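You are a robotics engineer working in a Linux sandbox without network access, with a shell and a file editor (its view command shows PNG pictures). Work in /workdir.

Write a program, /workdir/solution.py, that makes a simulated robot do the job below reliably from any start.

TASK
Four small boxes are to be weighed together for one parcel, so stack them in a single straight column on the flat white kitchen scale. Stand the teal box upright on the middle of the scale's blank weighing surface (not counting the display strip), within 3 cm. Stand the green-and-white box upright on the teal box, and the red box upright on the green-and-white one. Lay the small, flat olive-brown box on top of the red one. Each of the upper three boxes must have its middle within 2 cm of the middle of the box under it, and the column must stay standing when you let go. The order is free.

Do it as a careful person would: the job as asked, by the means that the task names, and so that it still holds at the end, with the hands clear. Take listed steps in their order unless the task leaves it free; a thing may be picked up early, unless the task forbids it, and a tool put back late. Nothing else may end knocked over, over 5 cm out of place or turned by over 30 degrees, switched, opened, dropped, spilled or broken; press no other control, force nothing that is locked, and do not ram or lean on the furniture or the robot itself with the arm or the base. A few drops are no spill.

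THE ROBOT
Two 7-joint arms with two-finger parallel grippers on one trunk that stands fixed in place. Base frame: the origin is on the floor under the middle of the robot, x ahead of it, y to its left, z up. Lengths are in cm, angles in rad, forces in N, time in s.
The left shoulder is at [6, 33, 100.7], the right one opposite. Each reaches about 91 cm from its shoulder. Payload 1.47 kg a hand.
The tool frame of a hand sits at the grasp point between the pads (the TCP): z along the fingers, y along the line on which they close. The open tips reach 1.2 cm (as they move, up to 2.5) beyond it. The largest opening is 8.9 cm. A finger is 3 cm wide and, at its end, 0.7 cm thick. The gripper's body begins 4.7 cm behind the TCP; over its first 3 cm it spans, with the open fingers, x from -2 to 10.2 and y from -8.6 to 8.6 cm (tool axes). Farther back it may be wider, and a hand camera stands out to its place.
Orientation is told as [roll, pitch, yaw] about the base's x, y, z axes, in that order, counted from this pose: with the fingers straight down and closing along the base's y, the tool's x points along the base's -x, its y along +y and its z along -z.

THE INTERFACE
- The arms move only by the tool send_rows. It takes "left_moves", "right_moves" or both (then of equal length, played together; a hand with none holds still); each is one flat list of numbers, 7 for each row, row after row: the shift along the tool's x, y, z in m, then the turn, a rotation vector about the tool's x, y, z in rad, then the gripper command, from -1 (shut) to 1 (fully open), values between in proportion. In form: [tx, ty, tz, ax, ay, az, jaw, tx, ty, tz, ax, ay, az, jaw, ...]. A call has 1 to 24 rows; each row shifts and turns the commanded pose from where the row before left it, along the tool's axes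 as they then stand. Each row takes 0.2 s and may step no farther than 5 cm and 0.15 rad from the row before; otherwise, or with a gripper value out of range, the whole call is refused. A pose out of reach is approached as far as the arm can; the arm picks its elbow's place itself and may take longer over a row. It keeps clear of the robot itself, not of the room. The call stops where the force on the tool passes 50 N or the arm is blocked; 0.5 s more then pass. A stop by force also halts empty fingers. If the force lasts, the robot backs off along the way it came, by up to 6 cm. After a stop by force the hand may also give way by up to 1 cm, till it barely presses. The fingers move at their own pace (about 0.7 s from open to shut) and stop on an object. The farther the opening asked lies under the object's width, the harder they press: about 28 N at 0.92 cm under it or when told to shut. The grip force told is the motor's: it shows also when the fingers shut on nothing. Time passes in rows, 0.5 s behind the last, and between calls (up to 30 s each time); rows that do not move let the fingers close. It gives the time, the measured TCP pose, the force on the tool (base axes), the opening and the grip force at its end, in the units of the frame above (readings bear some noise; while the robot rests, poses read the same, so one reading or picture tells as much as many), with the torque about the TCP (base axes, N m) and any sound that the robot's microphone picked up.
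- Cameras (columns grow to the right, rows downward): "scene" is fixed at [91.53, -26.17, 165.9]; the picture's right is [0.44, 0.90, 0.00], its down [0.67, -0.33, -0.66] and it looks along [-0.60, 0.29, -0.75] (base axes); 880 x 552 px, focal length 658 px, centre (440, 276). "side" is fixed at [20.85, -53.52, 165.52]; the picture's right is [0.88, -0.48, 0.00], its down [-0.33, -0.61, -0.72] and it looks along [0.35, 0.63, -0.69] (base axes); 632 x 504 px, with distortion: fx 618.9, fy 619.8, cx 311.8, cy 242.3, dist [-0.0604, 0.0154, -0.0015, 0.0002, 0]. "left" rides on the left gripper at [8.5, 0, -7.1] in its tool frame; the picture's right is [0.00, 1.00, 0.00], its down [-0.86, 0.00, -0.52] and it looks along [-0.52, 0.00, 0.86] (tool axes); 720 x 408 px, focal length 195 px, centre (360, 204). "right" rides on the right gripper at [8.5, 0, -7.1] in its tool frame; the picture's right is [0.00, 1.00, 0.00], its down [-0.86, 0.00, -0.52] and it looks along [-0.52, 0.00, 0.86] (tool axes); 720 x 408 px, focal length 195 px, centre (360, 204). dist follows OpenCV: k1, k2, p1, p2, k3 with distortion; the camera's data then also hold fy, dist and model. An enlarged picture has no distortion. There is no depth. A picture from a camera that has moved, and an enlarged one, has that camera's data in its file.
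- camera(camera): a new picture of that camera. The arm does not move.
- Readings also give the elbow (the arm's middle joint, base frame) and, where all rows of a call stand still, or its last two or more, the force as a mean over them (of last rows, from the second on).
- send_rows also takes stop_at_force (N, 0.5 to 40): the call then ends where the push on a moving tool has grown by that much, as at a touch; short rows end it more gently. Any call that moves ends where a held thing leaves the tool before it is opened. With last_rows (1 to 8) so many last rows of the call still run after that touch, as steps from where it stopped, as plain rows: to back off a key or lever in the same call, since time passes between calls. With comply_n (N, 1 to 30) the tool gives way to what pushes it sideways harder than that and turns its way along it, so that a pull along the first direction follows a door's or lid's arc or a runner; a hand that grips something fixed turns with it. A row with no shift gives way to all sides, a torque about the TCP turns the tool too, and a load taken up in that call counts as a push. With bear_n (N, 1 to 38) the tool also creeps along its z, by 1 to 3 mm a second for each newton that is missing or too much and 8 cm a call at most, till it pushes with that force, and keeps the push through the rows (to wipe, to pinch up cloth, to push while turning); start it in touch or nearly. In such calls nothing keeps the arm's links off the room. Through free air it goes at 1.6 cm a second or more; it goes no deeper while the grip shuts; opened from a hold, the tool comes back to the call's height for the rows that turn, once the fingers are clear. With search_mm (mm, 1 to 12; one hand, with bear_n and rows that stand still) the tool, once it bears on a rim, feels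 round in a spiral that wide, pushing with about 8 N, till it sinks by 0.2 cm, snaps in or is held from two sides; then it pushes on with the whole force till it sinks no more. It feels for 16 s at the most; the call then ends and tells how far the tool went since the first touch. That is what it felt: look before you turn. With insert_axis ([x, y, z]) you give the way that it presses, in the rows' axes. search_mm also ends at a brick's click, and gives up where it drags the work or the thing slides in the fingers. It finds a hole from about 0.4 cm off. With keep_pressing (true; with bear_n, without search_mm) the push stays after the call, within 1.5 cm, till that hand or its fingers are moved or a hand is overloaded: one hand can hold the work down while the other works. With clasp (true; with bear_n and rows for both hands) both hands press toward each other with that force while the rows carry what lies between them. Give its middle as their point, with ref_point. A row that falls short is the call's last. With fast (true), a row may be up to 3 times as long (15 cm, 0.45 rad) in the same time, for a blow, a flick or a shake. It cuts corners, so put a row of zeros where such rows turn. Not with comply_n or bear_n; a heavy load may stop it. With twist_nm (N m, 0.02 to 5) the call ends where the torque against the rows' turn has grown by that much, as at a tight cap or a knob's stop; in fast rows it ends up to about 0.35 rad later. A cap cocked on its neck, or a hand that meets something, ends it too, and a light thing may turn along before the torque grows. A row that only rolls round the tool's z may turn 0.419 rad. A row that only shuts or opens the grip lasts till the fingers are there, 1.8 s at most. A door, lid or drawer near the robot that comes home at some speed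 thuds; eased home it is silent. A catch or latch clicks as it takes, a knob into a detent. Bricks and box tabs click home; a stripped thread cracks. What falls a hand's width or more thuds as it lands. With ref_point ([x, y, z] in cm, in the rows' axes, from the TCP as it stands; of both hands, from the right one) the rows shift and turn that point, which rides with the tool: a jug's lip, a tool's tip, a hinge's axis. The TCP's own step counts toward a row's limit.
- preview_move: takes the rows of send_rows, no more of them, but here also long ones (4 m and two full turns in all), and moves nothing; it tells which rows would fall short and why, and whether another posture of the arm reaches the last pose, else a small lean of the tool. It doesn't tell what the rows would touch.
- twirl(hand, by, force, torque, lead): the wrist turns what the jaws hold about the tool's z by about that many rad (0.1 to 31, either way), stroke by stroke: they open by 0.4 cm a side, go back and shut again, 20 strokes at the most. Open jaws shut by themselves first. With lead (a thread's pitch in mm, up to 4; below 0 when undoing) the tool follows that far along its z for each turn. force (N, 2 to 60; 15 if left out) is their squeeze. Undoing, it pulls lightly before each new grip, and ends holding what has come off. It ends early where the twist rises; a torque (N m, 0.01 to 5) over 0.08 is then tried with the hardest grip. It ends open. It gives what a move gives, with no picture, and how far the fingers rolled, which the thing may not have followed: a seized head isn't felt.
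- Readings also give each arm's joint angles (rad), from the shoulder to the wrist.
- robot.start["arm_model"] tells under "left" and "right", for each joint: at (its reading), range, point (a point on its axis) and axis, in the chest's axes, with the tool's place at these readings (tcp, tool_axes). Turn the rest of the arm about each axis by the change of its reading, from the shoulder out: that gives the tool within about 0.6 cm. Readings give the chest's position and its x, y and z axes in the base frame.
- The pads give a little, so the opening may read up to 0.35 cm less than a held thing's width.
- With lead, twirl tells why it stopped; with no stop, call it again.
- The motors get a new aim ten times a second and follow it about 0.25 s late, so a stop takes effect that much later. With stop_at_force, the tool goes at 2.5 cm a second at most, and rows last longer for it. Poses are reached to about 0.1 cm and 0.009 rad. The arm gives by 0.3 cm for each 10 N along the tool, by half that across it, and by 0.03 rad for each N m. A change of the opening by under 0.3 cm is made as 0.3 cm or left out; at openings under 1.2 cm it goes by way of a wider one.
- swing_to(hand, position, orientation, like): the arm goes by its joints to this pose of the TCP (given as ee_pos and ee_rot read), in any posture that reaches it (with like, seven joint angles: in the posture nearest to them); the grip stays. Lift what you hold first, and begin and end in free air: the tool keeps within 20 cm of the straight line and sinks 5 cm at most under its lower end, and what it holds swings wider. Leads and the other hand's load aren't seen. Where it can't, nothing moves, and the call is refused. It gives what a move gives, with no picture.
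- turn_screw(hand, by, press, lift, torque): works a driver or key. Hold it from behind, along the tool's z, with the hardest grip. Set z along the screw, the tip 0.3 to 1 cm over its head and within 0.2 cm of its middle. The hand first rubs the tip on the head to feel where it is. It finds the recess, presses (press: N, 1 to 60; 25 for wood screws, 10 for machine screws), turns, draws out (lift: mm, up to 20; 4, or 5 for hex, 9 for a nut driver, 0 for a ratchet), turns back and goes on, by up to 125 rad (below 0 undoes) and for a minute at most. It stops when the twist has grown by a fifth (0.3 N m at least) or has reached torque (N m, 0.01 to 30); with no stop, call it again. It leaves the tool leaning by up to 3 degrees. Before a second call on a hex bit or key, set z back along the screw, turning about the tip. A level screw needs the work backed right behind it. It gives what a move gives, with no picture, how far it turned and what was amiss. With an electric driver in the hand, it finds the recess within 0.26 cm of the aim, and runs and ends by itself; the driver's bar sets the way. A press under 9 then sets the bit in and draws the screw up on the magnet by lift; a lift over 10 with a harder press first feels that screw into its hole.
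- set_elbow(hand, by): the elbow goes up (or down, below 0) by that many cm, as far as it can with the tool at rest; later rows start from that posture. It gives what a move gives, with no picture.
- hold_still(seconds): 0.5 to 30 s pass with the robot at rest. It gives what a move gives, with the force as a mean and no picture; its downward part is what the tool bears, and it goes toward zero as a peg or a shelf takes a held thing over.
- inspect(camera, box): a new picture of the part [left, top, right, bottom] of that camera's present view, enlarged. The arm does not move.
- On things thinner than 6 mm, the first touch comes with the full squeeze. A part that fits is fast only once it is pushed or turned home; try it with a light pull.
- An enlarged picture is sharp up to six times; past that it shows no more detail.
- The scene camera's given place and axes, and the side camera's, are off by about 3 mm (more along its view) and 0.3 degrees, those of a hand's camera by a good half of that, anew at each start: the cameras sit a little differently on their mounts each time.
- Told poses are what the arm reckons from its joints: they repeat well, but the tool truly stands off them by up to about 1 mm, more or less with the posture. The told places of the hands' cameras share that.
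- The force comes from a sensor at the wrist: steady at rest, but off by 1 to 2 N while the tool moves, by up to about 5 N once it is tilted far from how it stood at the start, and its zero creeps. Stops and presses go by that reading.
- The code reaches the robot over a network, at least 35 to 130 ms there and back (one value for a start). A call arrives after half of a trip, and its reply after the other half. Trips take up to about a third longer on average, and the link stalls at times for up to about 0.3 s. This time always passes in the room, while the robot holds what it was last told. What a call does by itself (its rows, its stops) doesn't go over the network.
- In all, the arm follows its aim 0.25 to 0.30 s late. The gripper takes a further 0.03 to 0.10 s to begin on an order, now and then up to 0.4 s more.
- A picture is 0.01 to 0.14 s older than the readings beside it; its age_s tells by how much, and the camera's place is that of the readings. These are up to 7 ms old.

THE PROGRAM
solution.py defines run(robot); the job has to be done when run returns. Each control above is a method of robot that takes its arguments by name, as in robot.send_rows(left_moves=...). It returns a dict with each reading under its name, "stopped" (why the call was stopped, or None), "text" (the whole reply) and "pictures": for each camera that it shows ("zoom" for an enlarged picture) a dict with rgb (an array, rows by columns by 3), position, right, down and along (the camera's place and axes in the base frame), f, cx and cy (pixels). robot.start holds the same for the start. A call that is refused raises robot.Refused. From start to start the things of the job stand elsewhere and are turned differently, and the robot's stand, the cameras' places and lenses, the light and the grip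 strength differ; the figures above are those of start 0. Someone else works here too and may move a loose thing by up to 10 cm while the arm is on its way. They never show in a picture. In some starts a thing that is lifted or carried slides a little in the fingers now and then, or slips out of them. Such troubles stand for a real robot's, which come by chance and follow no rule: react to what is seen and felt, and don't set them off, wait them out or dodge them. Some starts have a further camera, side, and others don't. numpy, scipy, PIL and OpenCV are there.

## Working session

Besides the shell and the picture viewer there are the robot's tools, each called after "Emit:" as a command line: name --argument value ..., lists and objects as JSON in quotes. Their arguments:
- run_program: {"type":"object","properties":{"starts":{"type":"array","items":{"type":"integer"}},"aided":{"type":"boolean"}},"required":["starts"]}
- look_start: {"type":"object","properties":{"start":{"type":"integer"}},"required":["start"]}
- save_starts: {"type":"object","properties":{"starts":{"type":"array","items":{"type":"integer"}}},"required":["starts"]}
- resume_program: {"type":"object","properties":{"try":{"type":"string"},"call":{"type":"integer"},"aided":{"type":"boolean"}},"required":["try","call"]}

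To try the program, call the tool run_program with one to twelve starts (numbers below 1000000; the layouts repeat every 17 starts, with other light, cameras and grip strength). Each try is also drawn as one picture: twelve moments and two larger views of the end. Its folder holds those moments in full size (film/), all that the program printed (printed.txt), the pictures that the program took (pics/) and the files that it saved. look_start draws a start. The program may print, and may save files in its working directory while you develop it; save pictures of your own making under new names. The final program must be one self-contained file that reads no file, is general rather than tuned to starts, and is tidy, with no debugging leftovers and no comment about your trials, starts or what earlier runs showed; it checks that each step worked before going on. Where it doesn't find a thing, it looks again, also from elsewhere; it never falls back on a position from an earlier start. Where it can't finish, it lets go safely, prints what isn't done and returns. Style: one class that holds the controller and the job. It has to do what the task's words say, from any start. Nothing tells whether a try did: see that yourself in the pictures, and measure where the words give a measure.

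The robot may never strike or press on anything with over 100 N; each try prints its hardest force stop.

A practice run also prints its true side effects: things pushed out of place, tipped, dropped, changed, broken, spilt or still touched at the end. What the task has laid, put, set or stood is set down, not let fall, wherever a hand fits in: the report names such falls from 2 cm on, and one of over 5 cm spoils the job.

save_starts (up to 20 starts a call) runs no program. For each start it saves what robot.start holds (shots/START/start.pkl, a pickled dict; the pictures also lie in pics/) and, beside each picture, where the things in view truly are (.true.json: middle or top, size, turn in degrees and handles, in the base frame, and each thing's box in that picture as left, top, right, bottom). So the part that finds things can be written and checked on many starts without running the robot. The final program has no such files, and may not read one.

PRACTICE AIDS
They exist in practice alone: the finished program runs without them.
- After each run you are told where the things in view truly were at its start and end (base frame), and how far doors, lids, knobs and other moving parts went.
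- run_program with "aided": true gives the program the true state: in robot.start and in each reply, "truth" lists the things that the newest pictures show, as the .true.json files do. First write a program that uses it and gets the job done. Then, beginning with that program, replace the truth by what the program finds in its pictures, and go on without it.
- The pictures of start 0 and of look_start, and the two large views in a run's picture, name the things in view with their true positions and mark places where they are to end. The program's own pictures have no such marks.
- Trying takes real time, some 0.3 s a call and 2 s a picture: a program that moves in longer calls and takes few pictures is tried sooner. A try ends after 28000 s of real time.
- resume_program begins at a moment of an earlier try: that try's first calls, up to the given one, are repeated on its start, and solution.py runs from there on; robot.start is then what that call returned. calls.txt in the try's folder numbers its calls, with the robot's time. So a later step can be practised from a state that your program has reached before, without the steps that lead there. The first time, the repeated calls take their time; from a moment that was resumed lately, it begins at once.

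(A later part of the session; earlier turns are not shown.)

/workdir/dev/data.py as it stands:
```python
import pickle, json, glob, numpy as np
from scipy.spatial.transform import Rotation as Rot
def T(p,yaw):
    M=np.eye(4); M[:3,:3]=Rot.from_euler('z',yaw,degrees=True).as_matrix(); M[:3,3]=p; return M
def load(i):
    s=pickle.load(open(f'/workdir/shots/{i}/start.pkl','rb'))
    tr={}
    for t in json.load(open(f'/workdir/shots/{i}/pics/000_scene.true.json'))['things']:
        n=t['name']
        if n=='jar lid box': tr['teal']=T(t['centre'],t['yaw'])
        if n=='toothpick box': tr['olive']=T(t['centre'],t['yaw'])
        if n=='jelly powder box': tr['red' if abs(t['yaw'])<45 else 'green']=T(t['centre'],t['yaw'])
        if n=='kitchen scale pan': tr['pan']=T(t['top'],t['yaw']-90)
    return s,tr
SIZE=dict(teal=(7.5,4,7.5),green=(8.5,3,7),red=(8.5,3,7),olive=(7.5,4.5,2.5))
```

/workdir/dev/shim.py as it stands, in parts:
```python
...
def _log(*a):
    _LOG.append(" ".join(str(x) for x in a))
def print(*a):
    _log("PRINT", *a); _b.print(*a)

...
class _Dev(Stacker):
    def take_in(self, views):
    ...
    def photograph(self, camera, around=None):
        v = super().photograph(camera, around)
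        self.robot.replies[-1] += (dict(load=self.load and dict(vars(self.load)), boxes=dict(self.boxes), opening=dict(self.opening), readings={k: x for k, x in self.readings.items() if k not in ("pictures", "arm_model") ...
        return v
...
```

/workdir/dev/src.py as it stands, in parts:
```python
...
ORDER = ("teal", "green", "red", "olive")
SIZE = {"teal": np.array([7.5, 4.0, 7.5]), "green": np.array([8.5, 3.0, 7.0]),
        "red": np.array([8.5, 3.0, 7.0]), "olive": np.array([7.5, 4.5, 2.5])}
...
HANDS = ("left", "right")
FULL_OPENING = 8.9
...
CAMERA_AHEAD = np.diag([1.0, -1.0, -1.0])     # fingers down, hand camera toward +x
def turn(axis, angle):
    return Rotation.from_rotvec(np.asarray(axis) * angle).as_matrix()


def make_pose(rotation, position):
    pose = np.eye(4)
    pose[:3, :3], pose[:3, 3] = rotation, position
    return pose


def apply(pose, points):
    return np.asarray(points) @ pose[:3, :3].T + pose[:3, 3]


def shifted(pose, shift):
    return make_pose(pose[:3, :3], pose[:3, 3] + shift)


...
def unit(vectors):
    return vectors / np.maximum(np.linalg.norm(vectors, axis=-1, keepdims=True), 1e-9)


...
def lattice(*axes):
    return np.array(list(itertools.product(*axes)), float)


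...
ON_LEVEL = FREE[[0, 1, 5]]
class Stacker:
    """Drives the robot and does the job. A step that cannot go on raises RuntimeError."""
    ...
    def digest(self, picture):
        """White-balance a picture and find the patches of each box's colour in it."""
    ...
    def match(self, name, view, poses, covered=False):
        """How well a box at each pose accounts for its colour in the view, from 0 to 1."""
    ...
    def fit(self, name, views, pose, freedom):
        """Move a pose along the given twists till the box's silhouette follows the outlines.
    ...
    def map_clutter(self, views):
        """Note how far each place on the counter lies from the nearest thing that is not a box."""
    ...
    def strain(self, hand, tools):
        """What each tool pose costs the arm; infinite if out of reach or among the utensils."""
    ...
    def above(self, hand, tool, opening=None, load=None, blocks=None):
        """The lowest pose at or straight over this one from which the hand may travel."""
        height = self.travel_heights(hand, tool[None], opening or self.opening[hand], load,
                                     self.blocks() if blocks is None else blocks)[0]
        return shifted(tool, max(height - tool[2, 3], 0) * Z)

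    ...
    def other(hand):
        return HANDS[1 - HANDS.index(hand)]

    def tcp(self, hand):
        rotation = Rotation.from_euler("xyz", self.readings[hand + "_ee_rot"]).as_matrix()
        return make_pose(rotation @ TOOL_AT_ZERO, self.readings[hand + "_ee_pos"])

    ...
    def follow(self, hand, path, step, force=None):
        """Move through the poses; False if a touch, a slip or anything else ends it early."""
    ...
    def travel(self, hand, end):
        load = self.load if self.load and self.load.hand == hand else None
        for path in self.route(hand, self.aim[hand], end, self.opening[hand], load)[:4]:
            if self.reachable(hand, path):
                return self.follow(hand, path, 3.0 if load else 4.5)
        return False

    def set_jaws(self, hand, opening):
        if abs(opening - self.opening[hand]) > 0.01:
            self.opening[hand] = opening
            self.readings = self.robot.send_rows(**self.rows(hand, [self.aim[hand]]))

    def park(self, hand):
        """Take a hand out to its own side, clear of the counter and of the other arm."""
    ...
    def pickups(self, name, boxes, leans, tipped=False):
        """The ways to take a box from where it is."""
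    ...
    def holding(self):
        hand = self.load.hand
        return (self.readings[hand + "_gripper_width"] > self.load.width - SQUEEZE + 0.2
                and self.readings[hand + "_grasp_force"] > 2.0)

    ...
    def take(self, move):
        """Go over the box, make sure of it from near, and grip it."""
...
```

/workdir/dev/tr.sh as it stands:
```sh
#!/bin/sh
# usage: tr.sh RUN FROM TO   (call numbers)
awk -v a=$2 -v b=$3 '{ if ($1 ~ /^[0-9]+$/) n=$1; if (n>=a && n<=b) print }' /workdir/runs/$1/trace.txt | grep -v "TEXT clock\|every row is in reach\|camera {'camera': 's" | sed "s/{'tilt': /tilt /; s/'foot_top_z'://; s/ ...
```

```bash
cd /workdir && python3 - <<'EOF'
import sys; sys.path.insert(0,'dev')
import data
from src import *
np.set_printoptions(precision=2,suppress=True,linewidth=200)
for i in list(range(0,57,4)):
    s,tr=data.load(i); o=Stacker(Record(start=s)); p=s['pictures']['left']; T=np.linalg.inv(o.tcp('left'))
    print(i,apply(T,p['position']),T[:3,:3]@p['along'],p['f'],p['rgb'].shape,'scene',np.array(s['pictures']['scene']['position']),s['pictures']['scene']['f'],s['pictures']['scene']['rgb'].shape,'side',np.array(s['pictures']['side']['position']))
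EOF
dev/tr.sh 007_start3 203 250 170 | grep -v "     red\|     green\|TRUE jelly\|     teal\|TRUE jar"; dev/tr.sh 007_start6 138 175 170 | grep -v "     red\|     green\|TRUE jelly\|     teal\|TRUE jar"
```

```text
0 [ 8.51 -0.08 -7.06] [-0.52  0.    0.86] 195.3 (408, 720, 3) scene [ 91.53 -26.17 165.9 ] 657.7 (552, 880, 3) side [ 20.85 -53.52 165.52]
4 [ 8.45 -0.01 -7.08] [-0.52 -0.    0.86] 195.3 (408, 720, 3) scene [111.53  27.24 155.52] 758.3 (552, 880, 3) side [ 53.04 -38.83 174.07]
8 [ 8.56  0.02 -7.06] [-0.52  0.    0.86] 195.3 (408, 720, 3) scene [ 82.09 -38.4  171.2 ] 563.1 (552, 880, 3) side [117.87  28.2  193.88]
12 [ 8.58 -0.09 -7.02] [-0.52 -0.    0.86] 195.3 (408, 720, 3) scene [ 78.67  54.73 159.14] 726.7 (552, 880, 3) side [ 97.37 -12.6  169.84]
16 [ 8.45  0.07 -7.08] [-0.52  0.    0.86] 195.3 (408, 720, 3) scene [109.54 -13.14 148.28] 733.4 (552, 880, 3) side [ 52.88 -65.22 148.28]
20 [ 8.55  0.04 -7.08] [-0.52  0.    0.86] 195.3 (408, 720, 3) scene [112.59 -73.52 171.28] 758.3 (552, 880, 3) side [ 46.77 -66.71 152.36]
24 [ 8.44 -0.02 -7.06] [-0.52 -0.    0.86] 195.3 (408, 720, 3) scene [ 76.84 -43.99 167.94] 636.8 (552, 880, 3) side [ 76.41  26.88 174.19]
28 [ 8.46  0.08 -7.07] [-0.52 -0.    0.86] 195.3 (408, 720, 3) scene [ 64.35  36.15 174.32] 717.9 (552, 880, 3) side [ 76.54 -25.31 174.32]
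32 [ 8.49  0.04 -7.07] [-0.52 -0.    0.86] 195.3 (408, 720, 3) scene [ 87.32 -54.5  153.06] 607.4 (552, 880, 3) side [106.23  17.83 153.06]
36 [ 8.49  0.06 -7.06] [-0.52 -0.    0.86] 195.3 (408, 720, 3) scene [136.87 -22.   176.03] 758.3 (552, 880, 3) side [ 54.29 -61.09 156.11]
40 [ 8.52  0.08 -7.08] [-0.52  0.    0.86] 195.3 (408, 720, 3) scene [ 36.61 -54.97 165.3 ] 677.8 (552, 880, 3) side [109.39 -46.92 190.69]
44 [ 8.57  0.04 -7.06] [-0.52  0.    0.86] 195.3 (408, 720, 3) scene [ 86.06 -30.32 168.25] 651.9 (552, 880, 3) side [142.75   6.68 173.3 ]
48 [ 8.46 -0.01 -7.07] [-0.52 -0.    0.85] 195.3 (408, 720, 3) scene [ 72.8  -53.08 162.64] 596.9 (552, 880, 3) side [124.1   12.24 191.21]
52 [ 8.55  0.07 -7.1 ] [-0.52 -0.    0.86] 195.3 (408, 720, 3) scene [ 65.63 -53.41 156.12] 636.3 (552, 880, 3) side [111.31 -21.39 204.48]
56 [ 8.51 -0.09 -7.05] [-0.52  0.    0.86] 195.3 (408, 720, 3) scene [ 65.8  -39.58 173.34] 644.5 (552, 880, 3) side [ 81.91  31.84 173.34]
203 right 18 {} t=230.4 [ 55.45  -9.72 117.67] [-0.    0.42 -2.7 ] [-0.9  0.3 -1.6] 3.89 0.0 STOP stopped in row 14 (right hand): the held thing left the tool; the comman
PRINT The olive box has slipped out of the fingers.
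204 right 1 {} t=231.7 [ 55.45  -9.75 117.66] [-0.    0.42 -2.7 ] [-0.9  0.2 -1.4] 6.88 0.1  
205 right 4 {} t=233.2 [ 55.41  -9.75 120.69] [-0.    0.42 -2.7 ] [-1.1  0.2 -1.3] 6.88 0.1  
206 hold_still left 0 {'seconds': 1.0} t=234.8 [ 28.31  56.   107.71] [-0.    0.    1.74] [0.1 0.  0.4] 8.88 0.1  
206 hold_still right 0 {'seconds': 1.0} t=234.8 [ 55.41  -9.74 120.7 ] [-0.    0.42 -2.7 ] [-1.2  0.1 -1.6] 6.88 0.0  
207 camera {'camera': 'left'} t=None
208 camera {'camera': 'right'} t=None
  SEEN counter 92.00 scale [ 55.33 -19.    93.8 ] up[0. 0. 1.] yaw0 unseen set() built 3 cpu 0.9
      olive [56.24 -7.28 93.25] up[0. 0. 1.] yaw36
      TRUE toothpick box [56.4, -6.7, 93.2] -150.0 tilt 0,  [92.0, 94.5]}
211 camera {'camera': 'right'} t=None
  SEEN counter 92.00 scale [ 55.33 -19.    93.8 ] up[0. 0. 1.] yaw0 unseen set() built 3 cpu 0.8
      olive [56.23 -7.28 93.25] up[0. 0. 1.] yaw36
      TRUE toothpick box [56.4, -6.7, 93.2] -150.0 tilt 0,  [92.0, 94.5]}
  MOVE olive right lean 40 w 7.5 open 8.9 rel 8.9 cost 3.7 stack [ 55.29 -18.88 116.55] up[0. 0. 1.] yaw-180 cpu 0.3
215 right 1 {} t=239.1 [ 55.41  -9.74 120.7 ] [-0.    0.42 -2.7 ] [-1.   0.2 -1.3] 8.88 0.1  
217 right 13 {} t=242.6 [ 55.41  -6.17 101.91] [0.  0.7 2.2] [ 0.  -0.2 -0.7] 8.88 0.1  
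218 camera {'camera': 'right'} t=None
  SEEN counter 92.00 scale [ 55.33 -19.    93.8 ] up[0. 0. 1.] yaw0 unseen set() built 3 cpu 0.8
      olive [56.16 -7.05 93.25] up[0. 0. 1.] yaw48
      TRUE toothpick box [56.4, -6.7, 93.2] -150.0 tilt 0,  [92.0, 94.5]}
221 right 4 {} t=245.6 [ 55.07  -6.11 101.39] [0.   0.7  2.41] [-0.3 -0.3 -0.9] 8.88 0.2  
222 right 13 {F: 4.0} t=248.9 [55.15 -6.08 95.79] [-0.    0.69  2.4 ] [-0.3 -0.3 -0.9] 8.88 0.0 STOP stopped in row 13 (right hand): the force on the tool changed by as m
PRINT The fingers met something on the way down to the olive box.
223 right 5 {} t=250.6 [ 55.08  -6.1  101.34] [0.   0.69 2.4 ] [-0.4 -0.1 -0.8] 8.88 0.0  
224 camera {'camera': 'right'} t=None
  SEEN counter 92.00 scale [ 55.33 -19.    93.8 ] up[0. 0. 1.] yaw0 unseen set() built 3 cpu 0.9
      olive [56.23 -7.12 93.25] up[0. 0. 1.] yaw54
      TRUE toothpick box [56.5, -6.7, 93.2] -151.0 tilt 0,  [92.0, 94.5]}
228 right 24 {} t=262.5 [ 28.07 -53.84 103.84] [ 0.    0.02 -1.81] [-0.5 -0.1 -0.3] 8.88 0.0  
229 right 2 {} t=263.6 [ 28.34 -55.98 107.8 ] [-0.    0.   -1.74] [-0.3 -0.1 -0.3] 8.88 0.0  
  MOVE olive left lean 40 w 4.5 open 7.1 rel 7.1 cost 3.7 counter [50.   12.   93.25] up[0. 0. 1.] yaw84 cpu 5.6
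231 left 1 {} t=265.7 [ 28.31  56.   107.71] [-0.    0.    1.74] [0.  0.  0.5] 7.07 0.0  
233 left 19 {} t=270.8 [ 57.16  -5.69 102.67] [-0.    0.7   0.94] [0.5 0.1 0.8] 7.07 0.1  
234 camera {'camera': 'left'} t=None
  SEEN counter 92.00 scale [ 55.  -19.   93.8] up[0. 0. 1.] yaw0 unseen set() built 3 cpu 0.8
      olive [56.41 -7.63 93.25] up[0. 0. 1.] yaw84
      TRUE toothpick box [56.5, -6.7, 93.2] -151.0 tilt 0,  [92.0, 94.5]}
PRINT The olive box is not as it was last seen; planning again.
237 camera {'camera': 'left'} t=None
  SEEN counter 92.00 scale [ 55.  -19.   93.8] up[0. 0. 1.] yaw0 unseen {'olive'} built 3 cpu 0.8
      olive [56.41 -7.63 93.25] up[0. 0. 1.] yaw84
      TRUE toothpick box [56.5, -6.7, 93.2] -151.0 tilt 0,  [92.0, 94.5]}
PRINT Looking from elsewhere for: olive
241 left 19 {} t=278.7 [ 28.25  56.05 107.67] [-0.01  0.    1.74] [0.5 0.  0.8] 7.07 0.1  
243 right 15 {} t=282.7 [ 39.99 -12.01 117.93] [-0.    0.39 -0.5 ] [-0.7  0.   0.3] 8.88 0.1  
244 camera {'camera': 'right'} t=None
  SEEN counter 92.00 scale [ 55.  -19.   93.8] up[0. 0. 1.] yaw0 unseen set() built 3 cpu 0.8
      olive [55.71 -6.93 94.25] up[ 0. -1.  0.] yaw-150
      TRUE toothpick box [56.5, -6.7, 93.2] -151.0 tilt 0,  [92.0, 94.5]}
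  SEEN counter 92.00 scale [ 55.  -19.   93.8] up[0. 0. 1.] yaw0 unseen set() built 3 cpu 1.0
      olive [56.41 -6.88 93.25] up[0. 0. 1.] yaw33
      TRUE toothpick box [56.5, -6.7, 93.2] -151.0 tilt 0,  [92.0, 94.5]}
PRINT Cannot finish: no way found to bring the olive box to its place
PRINT Not in place: olive
248 right 15 {} t=289.2 [ 28.26 -56.   107.79] [ 0.   -0.01 -1.74] [-0.7 -0.1 -0.3] 8.88 0.0  
138 camera {'camera': 'right'} t=None
  HELD olive [-0.01  0.    0.03  0.    0.09 -0.  ] 0.94
139 right 1 {} t=153.5 [47.85  8.32 95.27] [-0.    0.21 -1.57] [-0.2  0.  -0.4] 4.45 13.7  
140 camera {'camera': 'right'} t=None
141 right 6 {} t=155.5 [ 47.87   8.34 102.91] [-0.    0.21 -1.57] [ 0.   0.  -0.8] 4.45 13.6  
143 right 16 {} t=159.8 [ 49.58 -18.74 121.34] [-0.    0.2   3.11] [ 0.  -0.1 -0.9] 4.45 14.1  
144 camera {'camera': 'right'} t=None
  SEEN counter 92.00 scale [ 50.33 -19.    93.8 ] up[0. 0. 1.] yaw0 unseen set() built 3 cpu 0.5
      olive [47.72  8.76 93.25] up[0. 0. 1.] yaw90
      TRUE toothpick box [50.4, -18.8, 119.3] 178.0 tilt 0,  [118.0, 120.6]}
  HELD olive [ 0.62  0.   -1.45  0.    0.39  0.  ] 0.75
147 right 2 {} t=161.8 [ 49.58 -18.7  121.34] [-0.    0.2   3.11] [ 0.1 -0.1 -1. ] 4.45 13.4  
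148 right 5 {F: 3.0} t=163.4 [ 49.56 -18.71 119.58] [-0.    0.2   3.11] [ 0.2 -0.5 -0.8] 4.45 13.4  
149 right 22 {F: 2.5} t=167.2 [ 49.58 -18.71 118.57] [-0.    0.2   3.11] [0.  0.2 0.4] 4.45 13.8 STOP stopped in row 15 (right hand): the force on the tool changed by as 
150 camera {'camera': 'right'} t=None
  HELD olive [ 0.57  0.   -1.38  0.    0.38 -0.  ] 0.74
151 right 1 {} t=168.6 [ 49.58 -18.71 118.57] [-0.    0.2   3.11] [ 0.   0.2 -0.3] 7.05 0.1  
152 right 4 {} t=170.0 [ 49.55 -18.72 122.  ] [-0.    0.2   3.11] [-0.3  0.1 -0.6] 7.05 0.0  
153 camera {'camera': 'right'} t=None
  SEEN counter 92.00 scale [ 50.33 -19.    93.8 ] up[0. 0. 1.] yaw0 unseen set() built 4 cpu 0.6
      olive [ 50.02 -18.72 116.55] up[ 0. -0.  1.] yaw-2
      TRUE toothpick box [50.4, -18.8, 116.5] 178.0 tilt 0,  [115.3, 117.8]}
157 right 17 {} t=175.6 [ 28.34 -55.97 107.84] [ 0.   -0.   -1.75] [ 0.1 -0.3 -0.8] 7.05 0.0  
158 inspect {'camera': 'scene', 'box': [173, 235, 610, 509]} t=None
159 inspect {'camera': 'side', 'box': [111, 121, 334, 299]} t=None
  SEEN counter 92.00 scale [ 50.67 -19.    93.8 ] up[0. 0. 1.] yaw0 unseen set() built 3 cpu 0.6
      olive [ 52.1  -20.38 116.55] up[ 0. -0.  1.] yaw-1
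      TRUE toothpick box [50.4, -18.8, 116.5] 178.0 tilt 0,  [115.3, 117.8]}
  MOVE olive right lean 12 w 4.5 open 7.1 rel 7.1 cost 0.1 stack [ 49.93 -18.68 116.55] up[0. 0. 1.] yaw-1 cpu 0.4
162 right 17 {} t=181.5 [ 51.71 -20.33 125.59] [0.   0.21 3.12] [ 0.  -0.1 -0.5] 7.05 0.0  
163 camera {'camera': 'right'} t=None
  SEEN counter 92.00 scale [ 50.33 -19.    93.8 ] up[0. 0. 1.] yaw0 unseen set() built 4 cpu 0.6
      olive [ 50.55 -19.12 116.55] up[ 0. -0.  1.] yaw-1
      TRUE toothpick box [50.4, -18.8, 116.5] 178.0 tilt 0,  [115.3, 117.8]}
PRINT The olive box is not as it was last seen; planning again.
166 camera {'camera': 'right'} t=None
  SEEN counter 92.00 scale [ 50.33 -19.    93.8 ] up[0. 0. 1.] yaw0 unseen set() built 4 cpu 0.6
      olive [ 50.55 -19.12 116.55] up[ 0. -0.  1.] yaw-1
      TRUE toothpick box [50.4, -18.8, 116.5] 178.0 tilt 0,  [115.3, 117.8]}
170 right 17 {} t=188.2 [ 28.3  -55.97 107.87] [ 0.   -0.01 -1.74] [ 0.  -0.2 -0.6] 7.05 0.1  
171 inspect {'camera': 'scene', 'box': [173, 235, 610, 509]} t=None
172 inspect {'camera': 'side', 'box': [111, 121, 334, 299]} t=None
  SEEN counter 92.00 scale [ 50.67 -19.    93.8 ] up[0. 0. 1.] yaw0 unseen set() built 3 cpu 0.6
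      olive [ 52.16 -20.39 116.55] up[ 0. -0.  1.] yaw-1
      TRUE toothpick box [50.4, -18.8, 116.5] 178.0 tilt 0,  [115.3, 117.8]}
  MOVE olive right lean 12 w 4.5 open 7.1 rel 7.1 cost 0.1 stack [ 49.93 -18.68 116.55] up[0. 0. 1.] yaw-1 cpu 0.5
175 right 17 {} t=194.1 [ 51.78 -20.42 125.51] [0.   0.21 3.13] [ 0.3 -0.8 -0.5] 7.05 0.0  
```

```bash
cd /workdir && cat > dev/ov.py <<'EOF'
import pickle,sys,importlib,numpy as np,cv2
sys.path.insert(0,'/workdir/dev')
import src
from src import *
np.set_printoptions(precision=2,suppress=True,linewidth=200)
def loadrun(run):
    start,reps=pickle.load(open(f'/workdir/runs/{run}/replies.pkl','rb'))
    o=Stacker(Record(start=start)); o.counter=92.0; o.counter_weight=1000
    return o,start,{x[0]:x for x in reps}
def pic(x): return list(x[3]['pictures'].values())[0]
def rect(p):
    rgb=p['rgb']
    if p.get('dist') is not None:
        f,cx,cy=p['f'],p['cx'],p['cy']
        rgb=cv2.undistort(rgb,np.array([[f,0,cx-.5],[0,p.get('fy',f),cy-.5],[0,0,1]]),np.asarray(p['dist'],float),None,np.array([[f,0,cx-.5],[0,f,cy-.5],[0,0,1]]))
    return rgb
def proj(v,P):
    l=(np.asarray(P)-v.origin)@v.axes.T; return v.f*l[...,:2]/np.maximum(l[...,2:],1e-3)+v.centre-0.5
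def crop(p,v,name,poses,centre,size=360,span=9,mask=True):
    c=proj(v,centre); d=((centre-v.origin)@v.axes[2]); k=size/2/(span*v.f/max(d,5))
    M=np.array([[k,0,size/2-k*c[0]],[0,k,size/2-k*c[1]]])
    im=cv2.warpAffine(np.ascontiguousarray(rect(p)[...,::-1]),M,(size,size),flags=cv2.INTER_CUBIC)
    if mask:
        for pa in v.patches[name]:
            for q in proj(v,v.origin+pa.outline*10)@M[:,:2].T+M[:,2]:
                if (abs(q)<2000).all(): cv2.circle(im,tuple(int(round(a)) for a in q),1,(255,0,255),-1)
    for pose,col in poses:
        C=lattice(*[(-.5,.5)]*3); q=proj(v,apply(pose,C*SIZE[name]))@M[:,:2].T+M[:,2]
        for i in range(8):
            for j in range(i):
                if np.abs(C[i]-C[j]).sum()==1: cv2.line(im,tuple(np.clip(q[i],-3e3,3e3).round().astype(int).tolist()),tuple(np.clip(q[j],-3e3,3e3).round().astype(int).tolist()),col,1,cv2.LINE_AA)
        t=proj(v,apply(pose,[0,0,SIZE[name][2]/2]))@M[:,:2].T+M[:,2]; cv2.circle(im,tuple(np.clip(t,-3e3,3e3).round().astype(int).tolist()),4,col,1)
    return im
def sheet(ims,out,cols=4):
    ims=list(ims)
    while len(ims)%cols: ims.append(np.zeros_like(ims[0]))
    cv2.imwrite(out,np.vstack([np.hstack(ims[i:i+cols]) for i in range(0,len(ims),cols)]))
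KEY={'teal':'jar','green':'jelly','red':'jelly','olive':'tooth'}
def truth_near(r,name,near):
    c=[x for x in r['truth'] if x['name'].startswith(KEY[name])]
    return min(c,key=lambda x:np.linalg.norm(np.array(x['centre'])-near)) if c else None
def tpose(x): return make_pose(turn(Z,np.radians(x['yaw'])),x['centre'])
EOF
python3 - <<'EOF'
import sys; sys.path.insert(0,'/workdir/dev')
from ov import *
ims=[]
for run,ns,T in (('007_start3',(208,209,210,218,224,234,244,245),dict(centre=[56.4,-6.7,93.25],yaw=-150)),('007_start6',(153,158,159,163),dict(centre=[50.4,-18.8,116.55],yaw=178))):
    o,start,R=loadrun(run)
    for n in ns:
        p=pic(R[n]); v=o.digest(p); ims.append(crop(p,v,'olive',[(tpose(T),(0,255,0))],np.array(T['centre'])))
sheet(ims,'/workdir/dev/m0.png')
EOF
```

```text
(no output)
```

View /workdir/dev/m0.png

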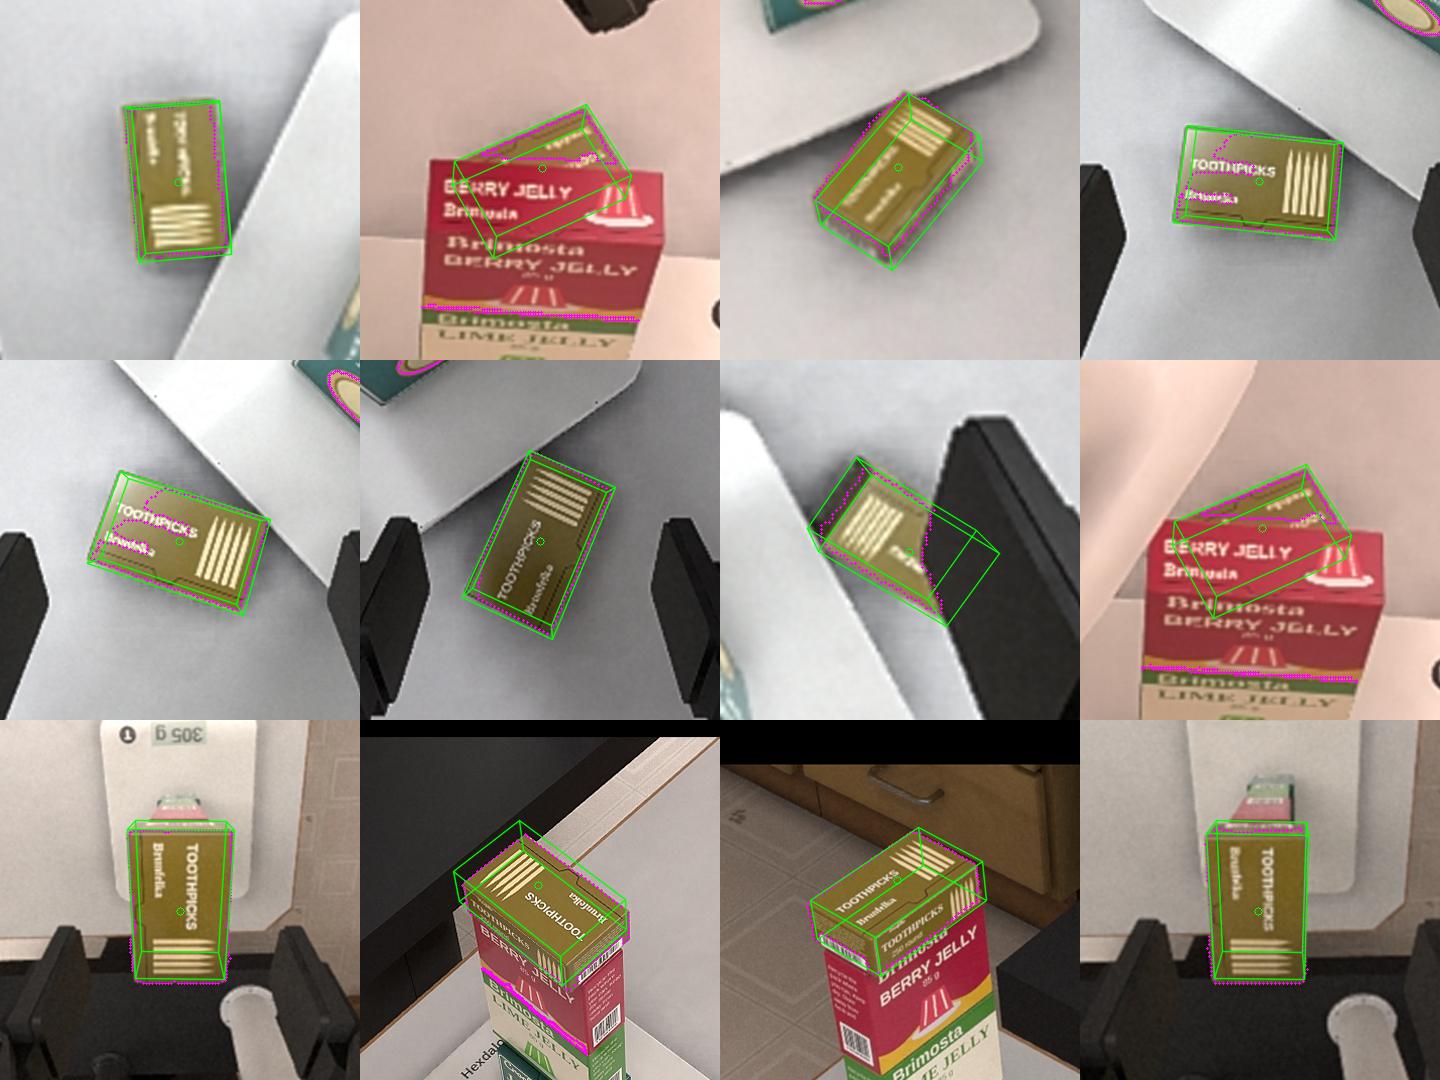

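```bash
cd /workdir && python3 - <<'EOF'
import sys; sys.path.insert(0,'/workdir/dev')
from ov import *
o,start,R=loadrun('007_start3')
def yaw(p): return np.degrees(np.arctan2(p[1,0],p[0,0]))
for ns in ((234,235,236),(218,219,220)):
    views=[o.digest(pic(R[n])) for n in ns]
    for v in views: print([ (len(p.outline),len(p.inside)) for p in v.patches['olive']])
    for y0 in (29,36,45,54):
        p=make_pose(turn(Z,np.radians(y0)),[56.4,-6.9,93.25])
        for vs in (views,views[:1]):
            q=o.fit('olive',vs,p,ON_LEVEL); print(y0,len(vs),q[:3,3],round(yaw(q),1),[round(o.match('olive',v,q[None])[0],2) for v in views])
EOF
```

```text
[(107, 189), (72, 62)]
[(113, 137), (60, 158), (168, 137)]
[(113, 125)]
29 3 [56.2  -7.15 93.25] 37.9 [np.float64(0.7), np.float64(0.22), np.float64(0.0)]
29 1 [56.37 -6.76 93.25] 29.1 [np.float64(0.78), np.float64(0.23), np.float64(0.0)]
36 3 [56.27 -7.27 93.25] 43.7 [np.float64(0.65), np.float64(0.22), np.float64(0.0)]
36 1 [56.37 -6.76 93.25] 29.1 [np.float64(0.78), np.float64(0.23), np.float64(0.0)]
45 3 [56.37 -7.41 93.25] 60.0 [np.float64(0.57), np.float64(0.21), np.float64(0.0)]
45 1 [56.37 -6.76 93.25] 29.2 [np.float64(0.78), np.float64(0.23), np.float64(0.0)]
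54 3 [56.44 -7.47 93.25] 81.8 [np.float64(0.51), np.float64(0.22), np.float64(0.0)]
54 1 [56.37 -6.76 93.25] 29.2 [np.float64(0.78), np.float64(0.23), np.float64(0.0)]
[(162, 185), (78, 69), (88, 150)]
[(116, 133), (61, 174), (168, 156)]
[(106, 133), (44, 129), (23, 56), (87, 58)]
29 3 [56.26 -7.08 93.25] 35.2 [np.float64(0.66), np.float64(0.22), np.float64(0.35)]
29 1 [56.46 -6.67 93.25] 30.0 [np.float64(0.71), np.float64(0.22), np.float64(0.35)]
36 3 [56.25 -7.05 93.25] 40.3 [np.float64(0.64), np.float64(0.22), np.float64(0.34)]
36 1 [56.46 -6.67 93.25] 30.1 [np.float64(0.71), np.float64(0.22), np.float64(0.35)]
45 3 [56.11 -7.12 93.25] 60.1 [np.float64(0.58), np.float64(0.22), np.float64(0.29)]
45 1 [56.46 -6.67 93.25] 30.1 [np.float64(0.71), np.float64(0.22), np.float64(0.35)]
54 3 [56.33 -7.46 93.25] 84.2 [np.float64(0.52), np.float64(0.21), np.float64(0.26)]
54 1 [56.46 -6.67 93.25] 30.1 [np.float64(0.71), np.float64(0.22), np.float64(0.35)]
```

```bash
cd /workdir && cp dev/src.py dev/src_v1.py && cat > dev/collect.py <<'EOF'

# ---- data collection: drop boxes at random, photograph them
CAMERA = np.array([8.5, 0, -7.1]); SIGHT = np.array([-0.52, 0, 0.86])
SQUEEZE = 0.9
class _Collect(_Dev):
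    def viewpoints(self, place):
        found = []
        for hand, heading, lean, distance in itertools.product(HANDS, np.radians(range(0, 360, 45)), (0, 0.5), (22, 32)):
            toward = unit((place - self.arms[hand].shoulder) * [1, 1, 0])
            rotation = turn(np.cross(toward, Z), lean) @ turn(Z, heading) @ CAMERA_AHEAD
            tool = self.above(hand, make_pose(rotation, place - rotation @ (CAMERA + distance * SIGHT)), FULL_OPENING)
            eye = apply(tool, CAMERA)
            cost = self.strain(hand, tool[None])[0] + lean + np.linalg.norm(eye - place) / 20
            if np.isfinite(cost): found.append(Record(hand=hand, tool=tool, eye=eye, cost=cost))
        return sorted(found, key=lambda f: f.cost)
    def true_place(self, name):
        key = {'teal': 'jar', 'green': 'jelly', 'red': 'jelly', 'olive': 'tooth'}[name]
        c = [np.array(x['centre']) for x in self.robot.truth if x['name'].startswith(key)]
        return min(c, key=lambda p: np.linalg.norm(p - self.boxes[name][:3, 3])) if c else self.boxes[name][:3, 3]
    def build(self):
        rng = np.random.default_rng(int(abs(self.robot.start['pictures']['scene']['position'][0]) * 1000))
        views = [self.digest(picture) for picture in self.robot.start["pictures"].values()]
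        self.take_in(views); self.map_clutter(views)
        self.footholds = [pose[:2, 3] for pose in self.boxes.values()]
        s = self.scale[:3, 3]
        spots = [s + [rng.uniform(-3, 5), rng.uniform(7, 10), 0], s + [rng.uniform(-2, 2), rng.uniform(-3, 0), 0], s + [rng.uniform(-2, 6), rng.uniform(15, 22), 0], s + [rng.uniform(0, 8), rng.uniform(10, 20), 0]]
        for name, spot in zip(rng.permutation(ORDER), spots):
            name = str(name)
            ok = False
            for pick in self.pickups(name, self.boxes, (0, 12, 24, 32, 40))[:3]:
                self.park(self.other(pick.hand))
                ok = self.take(pick)
                if ok: break
            if not ok: continue
            h = pick.hand
            self.follow(h, [self.above(h, self.aim[h], load=self.load)], 2.0)
            for _ in range(40):
                tool = make_pose(turn(Z, rng.uniform(-3.2, 3.2)) @ turn(X, rng.uniform(-0.9, 0.9)) @ turn(Y, rng.uniform(-1.0, 0.6)) @ CAMERA_AHEAD, spot)
                tool = shifted(self.above(h, tool, load=self.load), rng.uniform(0, 4) * Z)
                if self.strain(h, tool[None])[0] < 1 and self.holding() and self.travel(h, tool): break
            self.boxes[name] = make_pose(np.eye(3), np.r_[self.aim[h][:2, 3], 96]); self.load = None
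            self.set_jaws(h, 8.9); self.robot.hold_still(seconds=1.0)
            self.follow(h, [shifted(self.aim[h], 3 * Z)], 2.0)
            self.photograph(h); self.boxes[name][:3, 3] = self.true_place(name)
        for h in HANDS: self.park(h)
        _log("DATA")
        for c in self.fixed_cameras: self.photograph(c)
        for name in ORDER:
            place = self.true_place(name); self.boxes[name][:3, 3] = place
            for c in self.fixed_cameras: self.photograph(c, place); self.robot.replies[-1][4]['target'] = name
        for name in ORDER:
            place = self.boxes[name][:3, 3]; eyes = []
            for v in self.viewpoints(place):
                if len(eyes) < 2 and all(unit(v.eye - place) @ unit(e - place) < 0.8 for e in eyes):
                    self.park(self.other(v.hand)); self.set_jaws(v.hand, 8.9)
                    if self.travel(v.hand, v.tool):
                        self.photograph(v.hand); self.robot.replies[-1][4]['target'] = name; eyes.append(v.eye)
_Dev = _Collect
EOF
cat dev/src_v1.py dev/shim.py dev/collect.py > solution.py
```

```text
(no output)
```

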